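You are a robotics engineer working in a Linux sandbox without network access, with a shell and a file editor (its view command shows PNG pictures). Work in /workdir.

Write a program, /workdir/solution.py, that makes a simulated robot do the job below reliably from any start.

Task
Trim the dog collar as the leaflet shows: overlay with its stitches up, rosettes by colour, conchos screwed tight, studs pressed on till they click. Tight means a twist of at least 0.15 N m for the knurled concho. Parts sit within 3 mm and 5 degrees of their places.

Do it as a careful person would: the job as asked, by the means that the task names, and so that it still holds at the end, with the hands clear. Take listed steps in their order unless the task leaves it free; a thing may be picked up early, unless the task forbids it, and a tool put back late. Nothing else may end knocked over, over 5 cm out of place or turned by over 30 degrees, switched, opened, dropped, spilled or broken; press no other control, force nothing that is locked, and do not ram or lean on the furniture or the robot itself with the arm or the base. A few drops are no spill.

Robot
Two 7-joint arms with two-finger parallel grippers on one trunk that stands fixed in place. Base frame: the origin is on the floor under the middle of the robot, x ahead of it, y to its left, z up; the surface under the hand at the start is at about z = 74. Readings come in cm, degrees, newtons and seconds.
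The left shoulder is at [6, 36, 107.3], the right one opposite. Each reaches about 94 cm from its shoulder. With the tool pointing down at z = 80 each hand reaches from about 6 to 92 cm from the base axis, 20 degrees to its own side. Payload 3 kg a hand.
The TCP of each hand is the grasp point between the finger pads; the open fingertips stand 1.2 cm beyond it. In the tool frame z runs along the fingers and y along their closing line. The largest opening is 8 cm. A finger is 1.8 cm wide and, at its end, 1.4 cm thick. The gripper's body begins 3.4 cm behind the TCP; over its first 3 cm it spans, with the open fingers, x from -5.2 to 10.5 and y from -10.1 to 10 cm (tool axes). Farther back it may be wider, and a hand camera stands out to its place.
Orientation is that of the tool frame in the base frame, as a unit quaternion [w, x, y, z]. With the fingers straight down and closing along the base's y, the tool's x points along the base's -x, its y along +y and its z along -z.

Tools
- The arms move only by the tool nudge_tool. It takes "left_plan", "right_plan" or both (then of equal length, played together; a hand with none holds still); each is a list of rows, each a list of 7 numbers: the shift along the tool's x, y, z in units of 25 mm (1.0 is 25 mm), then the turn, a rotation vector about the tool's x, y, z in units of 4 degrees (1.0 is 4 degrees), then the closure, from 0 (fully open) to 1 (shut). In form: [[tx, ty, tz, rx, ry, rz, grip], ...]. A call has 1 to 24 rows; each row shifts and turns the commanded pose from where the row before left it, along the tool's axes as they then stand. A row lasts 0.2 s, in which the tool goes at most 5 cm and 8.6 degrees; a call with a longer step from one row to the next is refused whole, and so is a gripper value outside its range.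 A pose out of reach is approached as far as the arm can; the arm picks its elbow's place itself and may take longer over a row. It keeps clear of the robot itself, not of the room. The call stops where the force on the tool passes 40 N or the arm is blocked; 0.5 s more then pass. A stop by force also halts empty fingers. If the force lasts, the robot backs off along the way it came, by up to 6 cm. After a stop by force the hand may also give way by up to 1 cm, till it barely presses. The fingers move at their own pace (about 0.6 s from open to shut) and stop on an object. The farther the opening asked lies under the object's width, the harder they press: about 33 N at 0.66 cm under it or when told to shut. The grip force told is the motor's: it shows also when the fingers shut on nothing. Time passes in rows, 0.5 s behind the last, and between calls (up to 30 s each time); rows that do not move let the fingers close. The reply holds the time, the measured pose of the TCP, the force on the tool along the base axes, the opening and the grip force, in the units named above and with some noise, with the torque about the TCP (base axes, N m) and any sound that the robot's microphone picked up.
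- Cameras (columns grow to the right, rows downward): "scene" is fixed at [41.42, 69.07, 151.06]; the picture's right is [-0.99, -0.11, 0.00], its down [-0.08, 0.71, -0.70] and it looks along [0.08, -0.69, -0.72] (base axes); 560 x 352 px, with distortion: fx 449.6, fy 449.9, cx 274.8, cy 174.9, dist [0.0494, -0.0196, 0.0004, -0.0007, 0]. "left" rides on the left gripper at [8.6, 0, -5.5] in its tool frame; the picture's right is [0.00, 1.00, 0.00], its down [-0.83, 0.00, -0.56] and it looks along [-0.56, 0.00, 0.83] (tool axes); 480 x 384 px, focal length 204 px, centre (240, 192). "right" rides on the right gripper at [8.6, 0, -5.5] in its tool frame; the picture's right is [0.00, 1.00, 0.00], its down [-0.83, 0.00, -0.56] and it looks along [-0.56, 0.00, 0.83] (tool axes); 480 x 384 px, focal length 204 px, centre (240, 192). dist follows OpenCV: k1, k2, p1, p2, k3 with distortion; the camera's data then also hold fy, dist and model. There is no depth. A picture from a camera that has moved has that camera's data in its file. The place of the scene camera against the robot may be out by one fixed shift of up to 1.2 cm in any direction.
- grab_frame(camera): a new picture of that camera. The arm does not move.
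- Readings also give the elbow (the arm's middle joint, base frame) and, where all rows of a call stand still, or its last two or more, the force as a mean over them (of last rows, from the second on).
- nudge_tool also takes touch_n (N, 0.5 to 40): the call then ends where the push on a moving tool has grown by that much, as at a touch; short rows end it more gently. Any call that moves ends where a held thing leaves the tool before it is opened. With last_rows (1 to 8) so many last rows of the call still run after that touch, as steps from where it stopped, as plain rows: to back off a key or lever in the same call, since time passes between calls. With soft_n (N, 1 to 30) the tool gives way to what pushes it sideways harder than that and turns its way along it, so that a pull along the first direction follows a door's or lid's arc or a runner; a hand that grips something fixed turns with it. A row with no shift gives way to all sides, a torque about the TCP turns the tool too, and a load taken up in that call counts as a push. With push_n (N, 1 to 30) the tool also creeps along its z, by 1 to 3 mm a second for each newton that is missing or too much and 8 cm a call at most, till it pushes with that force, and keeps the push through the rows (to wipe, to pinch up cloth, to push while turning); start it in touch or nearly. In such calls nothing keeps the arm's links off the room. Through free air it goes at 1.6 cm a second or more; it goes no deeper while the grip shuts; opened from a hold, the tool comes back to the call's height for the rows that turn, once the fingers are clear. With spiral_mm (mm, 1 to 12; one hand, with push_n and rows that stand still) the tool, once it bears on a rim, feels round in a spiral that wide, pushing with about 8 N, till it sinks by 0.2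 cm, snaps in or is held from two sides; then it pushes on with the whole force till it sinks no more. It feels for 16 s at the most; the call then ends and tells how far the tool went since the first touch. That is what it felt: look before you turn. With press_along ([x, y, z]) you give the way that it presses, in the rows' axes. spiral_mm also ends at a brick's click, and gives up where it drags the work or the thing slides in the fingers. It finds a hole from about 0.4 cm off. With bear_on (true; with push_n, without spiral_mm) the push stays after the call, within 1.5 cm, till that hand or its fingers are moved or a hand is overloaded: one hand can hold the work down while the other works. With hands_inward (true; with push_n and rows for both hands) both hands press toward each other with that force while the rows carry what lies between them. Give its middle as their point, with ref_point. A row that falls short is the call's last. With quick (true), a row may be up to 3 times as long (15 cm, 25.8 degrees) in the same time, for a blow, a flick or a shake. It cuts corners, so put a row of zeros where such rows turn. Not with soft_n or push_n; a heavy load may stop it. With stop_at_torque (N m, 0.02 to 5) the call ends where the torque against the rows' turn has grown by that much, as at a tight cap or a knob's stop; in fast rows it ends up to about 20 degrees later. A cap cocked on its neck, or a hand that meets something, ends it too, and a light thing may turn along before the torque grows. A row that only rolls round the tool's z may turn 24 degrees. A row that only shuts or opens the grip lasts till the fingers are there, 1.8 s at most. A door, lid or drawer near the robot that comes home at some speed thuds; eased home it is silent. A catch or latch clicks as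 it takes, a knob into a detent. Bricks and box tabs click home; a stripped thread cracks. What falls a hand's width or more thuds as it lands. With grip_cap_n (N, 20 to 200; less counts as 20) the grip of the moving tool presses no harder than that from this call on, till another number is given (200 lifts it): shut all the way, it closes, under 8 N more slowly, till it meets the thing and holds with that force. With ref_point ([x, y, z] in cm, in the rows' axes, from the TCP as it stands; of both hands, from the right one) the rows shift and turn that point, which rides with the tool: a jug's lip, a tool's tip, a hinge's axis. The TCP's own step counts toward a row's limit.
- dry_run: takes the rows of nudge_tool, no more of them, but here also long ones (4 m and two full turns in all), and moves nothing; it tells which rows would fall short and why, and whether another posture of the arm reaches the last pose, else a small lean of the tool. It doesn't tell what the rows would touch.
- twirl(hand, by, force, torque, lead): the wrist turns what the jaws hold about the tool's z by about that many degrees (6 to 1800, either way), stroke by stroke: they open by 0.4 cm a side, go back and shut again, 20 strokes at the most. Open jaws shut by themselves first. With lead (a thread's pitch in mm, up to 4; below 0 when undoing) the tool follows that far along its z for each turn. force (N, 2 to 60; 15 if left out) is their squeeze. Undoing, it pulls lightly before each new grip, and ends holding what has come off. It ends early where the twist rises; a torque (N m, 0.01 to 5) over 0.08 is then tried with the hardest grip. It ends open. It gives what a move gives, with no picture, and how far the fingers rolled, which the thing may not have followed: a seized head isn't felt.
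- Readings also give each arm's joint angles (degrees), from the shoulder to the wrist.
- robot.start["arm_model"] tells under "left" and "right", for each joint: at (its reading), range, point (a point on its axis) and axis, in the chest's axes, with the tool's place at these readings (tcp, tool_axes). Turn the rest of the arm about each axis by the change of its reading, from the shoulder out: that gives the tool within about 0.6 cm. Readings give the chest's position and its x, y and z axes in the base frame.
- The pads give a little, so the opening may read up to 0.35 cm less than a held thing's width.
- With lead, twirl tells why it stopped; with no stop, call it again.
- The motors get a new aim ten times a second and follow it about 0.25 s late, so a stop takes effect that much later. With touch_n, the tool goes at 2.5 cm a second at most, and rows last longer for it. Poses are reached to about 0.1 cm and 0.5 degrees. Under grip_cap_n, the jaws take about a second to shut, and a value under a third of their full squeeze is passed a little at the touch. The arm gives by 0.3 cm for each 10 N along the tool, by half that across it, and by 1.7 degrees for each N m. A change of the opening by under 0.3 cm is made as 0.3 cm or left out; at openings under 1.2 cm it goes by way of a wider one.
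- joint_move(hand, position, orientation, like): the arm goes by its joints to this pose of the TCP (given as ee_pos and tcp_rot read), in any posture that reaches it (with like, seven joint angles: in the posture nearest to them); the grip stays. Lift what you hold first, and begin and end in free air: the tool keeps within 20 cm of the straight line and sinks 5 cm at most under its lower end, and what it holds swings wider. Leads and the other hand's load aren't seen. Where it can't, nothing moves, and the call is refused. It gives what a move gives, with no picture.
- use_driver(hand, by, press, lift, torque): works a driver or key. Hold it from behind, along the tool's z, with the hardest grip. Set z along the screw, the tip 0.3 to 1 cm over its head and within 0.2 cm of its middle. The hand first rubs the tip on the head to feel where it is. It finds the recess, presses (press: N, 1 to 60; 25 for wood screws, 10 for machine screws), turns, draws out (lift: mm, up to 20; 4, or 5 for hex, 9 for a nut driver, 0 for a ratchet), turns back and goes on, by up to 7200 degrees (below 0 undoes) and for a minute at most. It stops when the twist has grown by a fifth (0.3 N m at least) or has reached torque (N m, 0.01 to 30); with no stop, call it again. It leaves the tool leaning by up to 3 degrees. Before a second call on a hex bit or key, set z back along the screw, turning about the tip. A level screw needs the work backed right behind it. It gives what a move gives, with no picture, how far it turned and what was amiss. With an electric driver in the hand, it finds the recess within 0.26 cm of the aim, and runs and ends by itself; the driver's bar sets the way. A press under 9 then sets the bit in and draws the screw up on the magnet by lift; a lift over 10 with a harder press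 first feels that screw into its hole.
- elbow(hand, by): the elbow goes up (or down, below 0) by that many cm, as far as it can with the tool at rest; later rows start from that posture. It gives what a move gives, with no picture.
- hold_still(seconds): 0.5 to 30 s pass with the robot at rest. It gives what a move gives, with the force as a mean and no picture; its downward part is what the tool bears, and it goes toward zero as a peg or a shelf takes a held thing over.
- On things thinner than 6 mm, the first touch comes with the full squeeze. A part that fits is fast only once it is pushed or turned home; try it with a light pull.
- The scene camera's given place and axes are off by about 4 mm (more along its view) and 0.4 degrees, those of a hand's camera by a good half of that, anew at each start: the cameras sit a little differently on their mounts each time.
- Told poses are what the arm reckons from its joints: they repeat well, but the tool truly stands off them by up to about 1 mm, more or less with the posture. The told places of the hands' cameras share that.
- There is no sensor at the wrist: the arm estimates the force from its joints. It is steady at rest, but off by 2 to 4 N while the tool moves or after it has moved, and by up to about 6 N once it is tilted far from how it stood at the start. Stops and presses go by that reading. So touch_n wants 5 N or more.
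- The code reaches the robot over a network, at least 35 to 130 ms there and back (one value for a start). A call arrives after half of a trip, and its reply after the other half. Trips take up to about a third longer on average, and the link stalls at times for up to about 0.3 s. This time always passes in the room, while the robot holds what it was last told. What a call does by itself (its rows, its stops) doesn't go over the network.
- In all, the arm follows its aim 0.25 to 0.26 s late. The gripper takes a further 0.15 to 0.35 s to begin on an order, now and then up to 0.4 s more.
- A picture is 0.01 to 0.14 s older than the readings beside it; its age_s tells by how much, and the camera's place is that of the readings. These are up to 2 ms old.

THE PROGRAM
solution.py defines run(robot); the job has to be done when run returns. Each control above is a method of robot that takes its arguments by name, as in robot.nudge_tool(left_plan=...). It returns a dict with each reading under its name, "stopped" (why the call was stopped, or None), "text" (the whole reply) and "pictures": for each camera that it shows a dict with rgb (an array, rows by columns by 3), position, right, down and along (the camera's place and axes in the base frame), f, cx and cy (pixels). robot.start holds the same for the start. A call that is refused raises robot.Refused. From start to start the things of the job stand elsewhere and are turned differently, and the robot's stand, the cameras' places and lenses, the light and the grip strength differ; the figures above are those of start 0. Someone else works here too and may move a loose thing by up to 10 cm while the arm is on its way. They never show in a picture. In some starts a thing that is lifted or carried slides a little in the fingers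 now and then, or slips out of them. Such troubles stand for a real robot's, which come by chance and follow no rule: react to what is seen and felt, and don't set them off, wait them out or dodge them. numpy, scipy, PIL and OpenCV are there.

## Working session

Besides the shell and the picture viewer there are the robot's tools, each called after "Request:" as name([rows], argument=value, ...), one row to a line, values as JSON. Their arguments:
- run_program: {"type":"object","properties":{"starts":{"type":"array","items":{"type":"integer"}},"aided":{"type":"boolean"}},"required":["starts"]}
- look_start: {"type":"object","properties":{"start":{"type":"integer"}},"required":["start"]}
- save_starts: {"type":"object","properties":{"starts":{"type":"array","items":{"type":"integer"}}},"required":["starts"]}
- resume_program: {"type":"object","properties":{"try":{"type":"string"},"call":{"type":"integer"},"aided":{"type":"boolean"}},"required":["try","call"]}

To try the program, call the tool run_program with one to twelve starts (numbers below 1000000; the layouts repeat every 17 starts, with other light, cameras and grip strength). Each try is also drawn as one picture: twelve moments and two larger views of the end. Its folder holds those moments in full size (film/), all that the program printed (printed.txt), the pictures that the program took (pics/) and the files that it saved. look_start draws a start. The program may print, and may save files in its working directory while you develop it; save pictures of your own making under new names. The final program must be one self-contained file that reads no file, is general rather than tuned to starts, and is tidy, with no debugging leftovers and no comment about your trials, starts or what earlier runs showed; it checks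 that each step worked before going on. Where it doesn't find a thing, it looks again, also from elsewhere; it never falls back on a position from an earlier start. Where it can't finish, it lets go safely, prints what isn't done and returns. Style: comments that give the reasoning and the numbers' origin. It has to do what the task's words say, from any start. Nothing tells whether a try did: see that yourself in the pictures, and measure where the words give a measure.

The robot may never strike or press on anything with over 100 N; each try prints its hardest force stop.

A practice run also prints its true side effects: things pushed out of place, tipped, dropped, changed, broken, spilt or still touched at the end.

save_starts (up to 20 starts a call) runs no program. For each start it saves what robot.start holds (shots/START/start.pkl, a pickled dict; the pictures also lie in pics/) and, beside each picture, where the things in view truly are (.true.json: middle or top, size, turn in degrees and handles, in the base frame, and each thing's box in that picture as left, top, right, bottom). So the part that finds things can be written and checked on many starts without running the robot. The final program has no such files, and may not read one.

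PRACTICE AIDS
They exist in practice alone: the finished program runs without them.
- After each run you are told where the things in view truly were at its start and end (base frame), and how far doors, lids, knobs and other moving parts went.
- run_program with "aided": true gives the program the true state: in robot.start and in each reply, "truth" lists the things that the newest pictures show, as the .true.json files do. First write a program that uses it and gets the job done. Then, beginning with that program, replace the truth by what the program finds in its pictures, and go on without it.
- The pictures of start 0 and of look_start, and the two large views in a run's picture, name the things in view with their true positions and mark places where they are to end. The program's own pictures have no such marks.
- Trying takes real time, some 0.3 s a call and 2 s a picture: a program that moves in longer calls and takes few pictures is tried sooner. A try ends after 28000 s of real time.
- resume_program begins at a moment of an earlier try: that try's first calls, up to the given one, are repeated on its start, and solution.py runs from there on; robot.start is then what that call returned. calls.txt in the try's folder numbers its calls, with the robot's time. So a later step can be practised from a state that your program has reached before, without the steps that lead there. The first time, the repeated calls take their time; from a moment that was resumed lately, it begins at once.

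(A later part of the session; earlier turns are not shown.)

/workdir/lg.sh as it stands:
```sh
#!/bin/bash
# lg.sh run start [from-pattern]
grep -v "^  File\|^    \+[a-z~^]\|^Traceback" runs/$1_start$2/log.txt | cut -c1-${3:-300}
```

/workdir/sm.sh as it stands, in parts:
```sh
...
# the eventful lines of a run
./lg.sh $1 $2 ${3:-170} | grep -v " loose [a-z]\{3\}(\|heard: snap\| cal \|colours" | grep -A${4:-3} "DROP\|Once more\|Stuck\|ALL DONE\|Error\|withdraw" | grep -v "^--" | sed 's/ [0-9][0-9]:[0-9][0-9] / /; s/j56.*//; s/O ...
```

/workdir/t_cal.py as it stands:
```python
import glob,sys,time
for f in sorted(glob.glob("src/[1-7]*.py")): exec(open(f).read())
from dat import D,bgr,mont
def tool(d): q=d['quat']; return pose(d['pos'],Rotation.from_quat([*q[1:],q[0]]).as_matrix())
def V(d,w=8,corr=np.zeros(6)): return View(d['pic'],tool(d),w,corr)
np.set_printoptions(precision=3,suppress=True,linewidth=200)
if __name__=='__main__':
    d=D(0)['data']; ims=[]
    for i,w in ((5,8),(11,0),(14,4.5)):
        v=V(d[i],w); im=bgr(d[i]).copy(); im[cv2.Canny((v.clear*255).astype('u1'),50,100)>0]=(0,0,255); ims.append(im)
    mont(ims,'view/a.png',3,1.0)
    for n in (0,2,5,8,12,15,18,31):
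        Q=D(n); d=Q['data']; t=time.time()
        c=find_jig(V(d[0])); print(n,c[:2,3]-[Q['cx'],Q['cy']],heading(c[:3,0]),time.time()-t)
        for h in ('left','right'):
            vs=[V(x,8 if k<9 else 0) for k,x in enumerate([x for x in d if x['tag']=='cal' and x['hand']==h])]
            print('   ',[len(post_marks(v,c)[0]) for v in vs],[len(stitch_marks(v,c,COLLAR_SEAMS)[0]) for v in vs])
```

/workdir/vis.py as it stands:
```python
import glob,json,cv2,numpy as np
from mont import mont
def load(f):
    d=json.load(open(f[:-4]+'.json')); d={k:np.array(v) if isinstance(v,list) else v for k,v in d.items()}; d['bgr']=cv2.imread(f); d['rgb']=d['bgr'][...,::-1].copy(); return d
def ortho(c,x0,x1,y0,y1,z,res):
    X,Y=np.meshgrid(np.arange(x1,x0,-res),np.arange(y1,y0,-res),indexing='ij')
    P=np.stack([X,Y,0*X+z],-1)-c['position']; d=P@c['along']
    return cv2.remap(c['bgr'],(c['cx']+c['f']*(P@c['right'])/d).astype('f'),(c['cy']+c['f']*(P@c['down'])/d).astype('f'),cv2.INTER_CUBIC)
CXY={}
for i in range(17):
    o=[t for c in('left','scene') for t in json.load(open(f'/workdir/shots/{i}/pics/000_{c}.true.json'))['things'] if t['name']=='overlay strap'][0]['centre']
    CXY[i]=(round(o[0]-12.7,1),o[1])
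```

```bash
cd /workdir && for s in 43 44 47; do echo "=== $s"; ./lg.sh 018 $s 190 | sed 's/ [0-9][0-9]:[0-9][0-9] / /; s/j56.*//' | tail -42; done
```

```text
=== 43
#1052 t1324 l sat 3 None [0.15, 0.11, 0.34] TRUE brass st d=[ 0.39 -1.2   0.03] tilt 90 yaw 2.0
#1061 t1331 l inspect stud [49.92 -8.27 76.01] tilt 0 hd 0 [1.39 1.34 1.03] TRUE brass st d=[-0.12 -0.03 -0.01] tilt 0 yaw 30.0
#1072 t1343 l pick [ 0.02 -0.    0.8 ] [-0. -0. -1.] yaw -90 pitch -0 w 1.19 28.3 
DROP stud [62.15 10.99 81.06]
Once more: induced drop.
#1081 t1356 l loose stu(-8,9)1.2 stu(-14,-18)1.2 stu(-7,-18)0.9
#1095 t1372 l sat 3 None [0.25, 0.27, 0.25] TRUE brass st d=[ 0.39 -1.2   0.03] tilt 90 yaw 3.0
#1104 t1380 l inspect stud [ 55.12 -16.47  76.01] tilt 0 hd 0 [1.33 1.3  1.18] TRUE brass st d=[-0.12 -0.03 -0.01] tilt 0 yaw 90.0
#1115 t1391 l pick [ 0.02 -0.    0.74] [-0.  0. -1.] yaw -90 pitch -0 w 1.22 28.0 
#1124 t1402 l thread False sunk -0.63 of 0.40 col [ 0.03 -0.1  -0.02] TRUE brass st d=[-0.09 -0.11  0.05] tilt 0 yaw 90.0
Once more: the stud doesn't go on its post.
#1133 t1414 l put_down [54.65 16.43 75.96] pitch -0 
#1138 t1421 l loose stu(-7,9)1.3 stu(-7,15)1.3 stu(-14,-18)1.2
#1152 t1437 l sat 3 None [0.25, 0.35, 0.18] TRUE brass st d=[ 0.49 -1.2   0.03] tilt 90 yaw 3.0
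#1161 t1443 l inspect stud [54.64 16.42 76.01] tilt 0 hd 0 [1.71 1.39 1.41] TRUE brass st d=[-0.14 -0.02 -0.01] tilt 0 yaw 90.0
#1172 t1455 l pick [ 0.03 -0.    0.77] [-0.01  0.   -1.  ] yaw -90 pitch -0 w 1.19 27.5 
#1181 t1464 l thread False sunk -0.54 of 0.40 col [ 0.04 -0.1  -0.  ] TRUE brass st d=[-0.14 -0.04 -0.02] tilt 0 yaw 90.0
Once more: the stud doesn't go on its post.
#1190 t1476 l put_down [54.62 16.54 75.97] pitch -1 
#1195 t1482 l loose stu(-8,15)1.5 stu(-7,9)1.3 stu(-14,-18)1.2
#1209 t1498 l sat 3 None [0.26, 0.28, 0.18] TRUE brass st d=[ 0.49 -1.2   0.03] tilt 90 yaw 3.0
#1218 t1506 l inspect stud [ 48.14 -16.38  76.01] tilt 0 hd 0 [1.35 1.21 0.95] TRUE teal lea d=[13.86  4.98  0.39] tilt 0 yaw -73.0
#1229 t1516 l pick [0.03 0.   0.79] [-0.01  0.   -1.  ] yaw -90 pitch -0 w 1.19 28.1 
#1238 t1528 l thread False sunk -0.54 of 0.40 col [-0.   -0.11 -0.04] TRUE brass st d=[ 0.47 -1.16 -2.54] tilt 90 yaw 3.0
Once more: the stud doesn't go on its post.
#1247 t1540 l put_down [54.52  4.54 76.  ] pitch -0 
#1252 t1547 l loose stu(-8,15)1.4 stu(-8,9)1.2 stu(-8,3)1.1
#1266 t1562 l sat 3 None [0.18, 0.35, 0.12] TRUE brass st d=[ 0.49 -1.2   0.03] tilt 90 yaw 3.0
#1275 t1569 l inspect stud [54.62  4.59 76.01] tilt 0 hd 0 [1.43 1.31 1.21] TRUE brass st d=[-0.02  5.81 -0.01] tilt 0 yaw -84.0
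#1286 t1580 l pick [-0.06 -0.    0.78] [-0. -0. -1.] yaw -90 pitch -0 w 1.19 28.0 
#1295 t1589 l thread False sunk -0.52 of 0.40 col [ 0.03 -0.11 -0.01] TRUE brass st d=[-0.92  0.95 -2.51] tilt 90 yaw 3.0
Once more: the stud doesn't go on its post.
#1304 t1602 l put_down [54.64  4.52 75.95] pitch -0 
#1309 t1609 l loose stu(-7,15)1.4 stu(-7,9)1.3 stu(-7,3)1.1
#1323 t1624 l sat 3 None [0.21, 0.38, 0.15] TRUE brass st d=[ 0.59 -1.2   0.03] tilt 90 yaw 3.0
#1332 t1631 l inspect stud [54.65  4.46 76.01] tilt 0 hd 0 [1.46 1.35 1.08] TRUE brass st d=[-0.05  5.94 -0.01] tilt 0 yaw -84.0
#1343 t1643 l pick [-0.06  0.    0.75] [-0. -0. -1.] yaw -90 pitch -0 w 1.19 28.5 
#1352 t1652 l thread False sunk -0.57 of 0.40 col [ 0.03 -0.09  0.01] TRUE brass st d=[ 0.63 -1.17 -2.58] tilt 90 yaw 3.0
Once more: the stud doesn't go on its post.
<run_path>.Stuck: the stud doesn't go on its post

#1361 t1664 l put_down [54.6   4.51 75.99] pitch -0 
=== 44
#1061 t1256 l loose stu(6,-14)0.2
#1064 t1260 l loose 
#1067 t1264 l loose 
#1070 t1269 l loose 
#1073 t1272 l loose 
#1076 t1276 l loose 
#1079 t1280 l loose 
Once more: no stud is to be found.
#1084 t1285 l loose 
#1087 t1288 l loose 
#1090 t1292 l loose con(-17,35)0.3
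#1093 t1295 l loose con(-17,35)0.3
#1096 t1299 l loose 
#1099 t1304 l loose 
#1102 t1308 l loose 
#1105 t1311 l loose 
#1108 t1316 l loose stu(7,5)0.2
#1127 t1338 l inspect stud [69.02 12.37 75.95] tilt 142 hd -24 [0.11 0.51 0.41 0.21 0.66 0.53] TRUE brass st d=[-6.02 -1.27  0.85] tilt 90 yaw 178.0
Once more: the fingers didn't get the stud by its sides.
#1144 t1358 l loose 
#1147 t1361 l loose stu(6,-22)0.2
#1150 t1365 l loose stu(6,-22)0.2
#1153 t1368 l loose 
#1156 t1372 l loose 
#1159 t1377 l loose 
#1162 t1381 l loose 
#1165 t1385 l loose 
#1168 t1389 l loose 
Once more: no stud is to be found.
#1173 t1393 l loose stu(7,5)0.2
#1176 t1397 l loose stu(6,-14)0.2 stu(7,5)0.2
#1179 t1400 l loose con(-17,35)0.2 stu(6,-14)0.2 stu(7,5)0.2
#1182 t1404 l loose con(-17,35)0.2
#1185 t1408 l loose 
#1188 t1412 l loose 
#1191 t1416 l loose 
#1194 t1420 l loose 
#1197 t1424 l loose stu(7,5)0.2
#1216 t1446 l inspect stud [68.82 12.49 75.94] tilt 157 hd -173 [0.09 0.65 0.48 0.71 0.3  0.32] TRUE brass st d=[-5.82 -1.39  0.86] tilt 90 yaw 178.0
Once more: the fingers didn't get the stud by its sides.
<run_path>.Stuck: the fingers didn't get the stud by its sides

=== 47
Once more: induced drop.
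#235 t271 l loose cre(7,-22)1.3 red(7,-14)1.2 tea(7,22)0.8 red(1,6)0.7 stu(-7,-18)0.9 stu(-11,-11)0.7 stu(-5,-14)0.6 con(-9,8)0.4 con(-6,16)0.4 stu(-15,-7)1.1 con(-15,16)0.5 con(-14,9)
#254 t294 l inspect red rosette [58.23  7.47 76.68] tilt 27 hd -18 [0.69 0.63 0.4  0.83 0.63 0.89] TRUE red leat d=[-0.03 -0.07  0.12] tilt 27 yaw -90.0
#266 t308 l pick [-0.02 -0.    1.15] [ 0.07 -0.   -1.  ] yaw -4 pitch 32 w 3.41 26.0 
#274 t320 l put_down [49.49  3.09 75.78] pitch 4 
#284 t328 l inspect red rosette [49.5   3.3  75.65] tilt 0 hd 0 [1.2  1.11 1.1 ] TRUE red leat d=[-0.   -0.1  -0.05] tilt 0 yaw -85.0
#295 t339 l pick [-0.01  0.    1.07] [-0.  0. -1.] yaw -90 pitch -0 w 3.46 26.2 
#304 t350 l thread True sunk 1.02 of 0.95 col [-0.09 -0.05  0.01] TRUE red leat d=[ 0.01 -0.12 -0.03] tilt 0 yaw -85.0
#311 t355 l sat 2 0.04 [0.56] TRUE red leat d=[-0.11 -0.2  -0.01] tilt 0 yaw -85.0
#323 t369 r inspect cream rosette [ 63.96 -20.63  76.44] tilt 0 hd 0 [0.85 0.87 0.78] TRUE cream le d=[ 0.04  0.13 -0.04] tilt 0 yaw -90.0
#334 t381 r pick [-0.05  0.    0.88] [ 0.01  0.   -1.  ] yaw 90 pitch 0 w 3.48 26.1 
DROP cream rosette [59.87 -7.44 81.02]
Once more: induced drop.
#343 t393 r loose red(7,-14)1.4 cre(3,-9)0.8 tea(7,22)0.7 stu(-11,-11)1.1 stu(-7,-18)1.1 stu(-5,-15)1.0 con(-6,15)0.8 con(-9,8)0.6 con(-3,13)0.4 stu(-15,-7)1.1 con(-15,17)0.5 con(-14,9
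#362 t415 r inspect cream rosette [60.46 -7.3  75.62] tilt 0 hd 0 [0.61 0.32 0.28 0.27 0.47 0.28] TRUE cream le d=[0.04 0.1  0.38] tilt 12 yaw -90.0
Once more: the fingers find no room at the cream rosette.
#367 t421 r loose red(7,-14)1.4 cre(3,-9)0.9 tea(7,22)0.7 stu(-7,-18)1.1 stu(-5,-15)1.0 stu(-11,-11)0.9 con(-9,8)0.5 con(-6,15)0.4 stu(-15,-7)1.1 con(-15,17)0.5 con(-14,9)0.4 stu(-17,-
#386 t444 r inspect cream rosette [60.47 -7.31 75.62] tilt 0 hd 0 [0.67 0.26 0.33 0.3  0.47 0.29] TRUE cream le d=[0.03 0.11 0.38] tilt 12 yaw -90.0
Once more: the fingers find no room at the cream rosette.
#391 t450 r loose red(7,-14)1.5 cre(3,-9)0.9 tea(7,22)0.7 stu(-7,-18)1.0 stu(-11,-11)1.0 stu(-5,-15)1.0 con(-3,13)0.4 con(-9,8)0.4 con(-6,14)0.3 stu(-15,-7)1.1 con(-15,17)0.5 con(-14,9
#410 t472 r inspect cream rosette [60.48 -7.3  75.62] tilt 0 hd 0 [0.75 0.25 0.35 0.28 0.48 0.29] TRUE cream le d=[0.02 0.1  0.38] tilt 12 yaw -90.0
Once more: the fingers find no room at the cream rosette.
#415 t478 r loose red(7,-14)1.4 cre(3,-9)0.9 tea(7,22)0.7 stu(-7,-18)1.1 stu(-11,-11)1.0 stu(-5,-15)1.0 con(-9,8)0.5 con(-3,13)0.5 con(-6,14)0.3 stu(-15,-7)1.1 con(-15,17)0.5 con(-14,9
#434 t501 r inspect cream rosette [60.47 -7.31 75.62] tilt 0 hd 0 [0.58 0.26 0.29 0.2  0.47 0.23] TRUE cream le d=[0.03 0.11 0.38] tilt 12 yaw -90.0
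Once more: the fingers find no room at the cream rosette.
#439 t507 r loose red(7,-14)1.4 cre(3,-9)0.9 tea(7,22)0.8 stu(-7,-18)1.1 stu(-11,-11)1.0 stu(-5,-15)0.9 con(-6,15)0.7 con(-3,13)0.5 con(-9,8)0.4 stu(-15,-7)1.1 con(-15,17)0.5 con(-14,9
#458 t530 r inspect cream rosette [60.48 -7.3  75.62] tilt 0 hd 0 [0.64 0.26 0.34 0.15 0.43 0.27] TRUE cream le d=[0.02 0.1  0.38] tilt 12 yaw -90.0
Once more: the fingers find no room at the cream rosette.
#463 t536 r loose red(7,-14)1.5 cre(3,-9)0.9 tea(7,22)0.7 stu(-11,-11)1.1 stu(-7,-18)1.1 stu(-5,-15)0.9 con(-9,8)0.5 con(-3,11)0.4 con(-6,14)0.3 stu(-15,-7)1.1 con(-15,17)0.5 con(-14,9
#482 t559 r inspect cream rosette [60.47 -7.31 75.62] tilt 0 hd 0 [0.63 0.29 0.3  0.26 0.47 0.26] TRUE cream le d=[0.03 0.11 0.38] tilt 12 yaw -90.0
Once more: the fingers find no room at the cream rosette.
#487 t565 r loose red(7,-14)1.4 cre(3,-9)0.8 tea(7,22)0.8 stu(-7,-18)1.0 stu(-11,-11)1.0 stu(-5,-15)1.0 con(-6,15)0.6 con(-3,13)0.5 con(-9,8)0.4 stu(-15,-7)1.1 con(-15,17)0.5 con(-14,9
#506 t588 r inspect cream rosette [60.47 -7.31 75.93] tilt 0 hd 0 [0.6  0.34 0.62 0.69 0.51 0.52] TRUE cream le d=[0.03 0.11 0.07] tilt 12 yaw -90.0
Once more: the fingers find no room at the cream rosette.
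#511 t594 r loose red(7,-14)1.5 tea(7,22)0.8 cre(4,-9)0.7 stu(-11,-11)1.2 stu(-7,-18)1.0 stu(-5,-15)1.0 con(-6,15)0.7 con(-9,8)0.5 stu(-15,-7)1.1 con(-15,17)0.5 con(-14,9)0.4 stu(-17,-
#530 t617 r inspect cream rosette [60.48 -7.31 75.62] tilt 0 hd 0 [0.68 0.26 0.28 0.26 0.46 0.26] TRUE cream le d=[0.02 0.11 0.38] tilt 12 yaw -90.0
Once more: the fingers find no room at the cream rosette.
#535 t623 r loose red(7,-14)1.4 cre(3,-9)0.9 tea(7,22)0.8 stu(-11,-11)1.1 stu(-7,-18)1.1 stu(-5,-15)0.9 con(-6,15)0.7 con(-9,8)0.5 con(-3,12)0.4 con(11,-11)0.2 stu(-15,-7)1.1 con(-15,1
#554 t646 r inspect cream rosette [60.49 -7.31 75.62] tilt 0 hd 0 [0.62 0.23 0.24 0.26 0.45 0.26] TRUE cream le d=[0.01 0.11 0.38] tilt 12 yaw -90.0
Once more: the fingers find no room at the cream rosette.
<run_path>.Stuck: the fingers find no room at the cream rosette
```

```bash
cd /workdir && cat devv.py t_p.py | head -90
```

```text
from t_cal import *
import json
from vis import load,CXY
MOUNT=pose([8.6,0,-5.5],np.column_stack([[0,1,0],[-.8269,0,-.5624],[-.5624,0,.8269]]))
def VF(f,w=8,corr=np.zeros(6)):
    d=load(f); cam=pose(d['position'],np.column_stack([d['right'],d['down'],d['along']]))
    return View(d,cam@np.linalg.inv(MOUNT),w,corr)
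def TRUE(i):
    T={}
    for f in glob.glob(f'shots/{i}/pics/*.true.json'):
        for t in json.load(open(f))['things']: T[t['name'],tuple(t['centre'])]=t
    return list(T.values())
from t_cal import *
import pickle
from scipy.optimize import minimize
CAL=pickle.load(open('cal.pkl','rb'))
def cases(name):
    out=[]
    for (n,h),(corr,col) in CAL.items():
        d=[x for x in D(n)['data'] if x['tag'][0]=='part' and x['hand']==h and name in x['tag'][1]]
        for k in range(0,len(d),3):
            out.append((n,d[k]['tag'],[V(x,4.5,corr) for x in d[k:k+3]],col))
    return out
def best(shape,views,c,axis,steps=((.3,.1,1.5),(.08,.04,0.7),(.03,.015,0.7))):
    for r,s,b in steps:
        sh=grid(span(r,s),span(r,s),span(r,s)); sc=sum(shape.match(v,c,axis,sh,b)[0] for v in views); c=c+sh[sc.argmax()]
    return c,sc.max()
if __name__=='__main__':
  for (n,h),(corr,col) in CAL.items():
    x=[x for x in D(n)['data'] if x['tag']=='cal' and x['hand']==h][9]; print(n,h[0],'%.2f'%finger_middle(V(x,0,corr)),end='; ')
  print()
  for name,shape,mk,p0 in (('concho',CONCHO,lambda p:Shape([(0,0,0),(.27,0,1),(p[0],0,1),(p[0],p[1],1),(p[2],p[3],1),(0,p[3],0)],fluted=(2,3)),[1.2,.85,.35,1.3]),
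                         ('stud',STUD,lambda p:Shape([(0,0,0),(.2,0,1),(p[0],0,1),(p[0],p[1],1),(p[2],(p[1]+p[3])/2+.05,0),(.15,p[3],0),(0,p[3],0)]),[.65,.7,.4,1.2])):
    C=[c for c in cases(name) if c[1][3]==0 and not(c[0]==2 and c[1][2][0]>55 and name=='concho')]
    p=np.array(p0)
    base=[best(shape,v,np.array(t[2]),UP)[0]-UP*shape.height/2 for n,t,v,col in C]
    for it in range(2):
        for k in range(4):
            vals=p[k]+span(.15,.025); sc=[]
            for x in vals:
                q=p.copy(); q[k]=x; S=mk(q); sc.append(np.mean([best(S,c[2],b+UP*S.height/2,UP,((.06,.03,.7),))[1] for c,b in zip(C,base)]))
            p[k]=vals[np.argmax(sc)]
            if it: print(name,k,p[k],np.array(sc).round(1))
            S=mk(p); base=[best(S,c[2],b+UP*S.height/2,UP,((.08,.04,0.7),(.03,.015,0.7)))[0]-UP*S.height/2 for c,b in zip(C,base)]
    print('base - board',np.array([b[2]-(c[3][2,3]-COLLAR_THICK) for c,b in zip(C,base)]).round(2))
```

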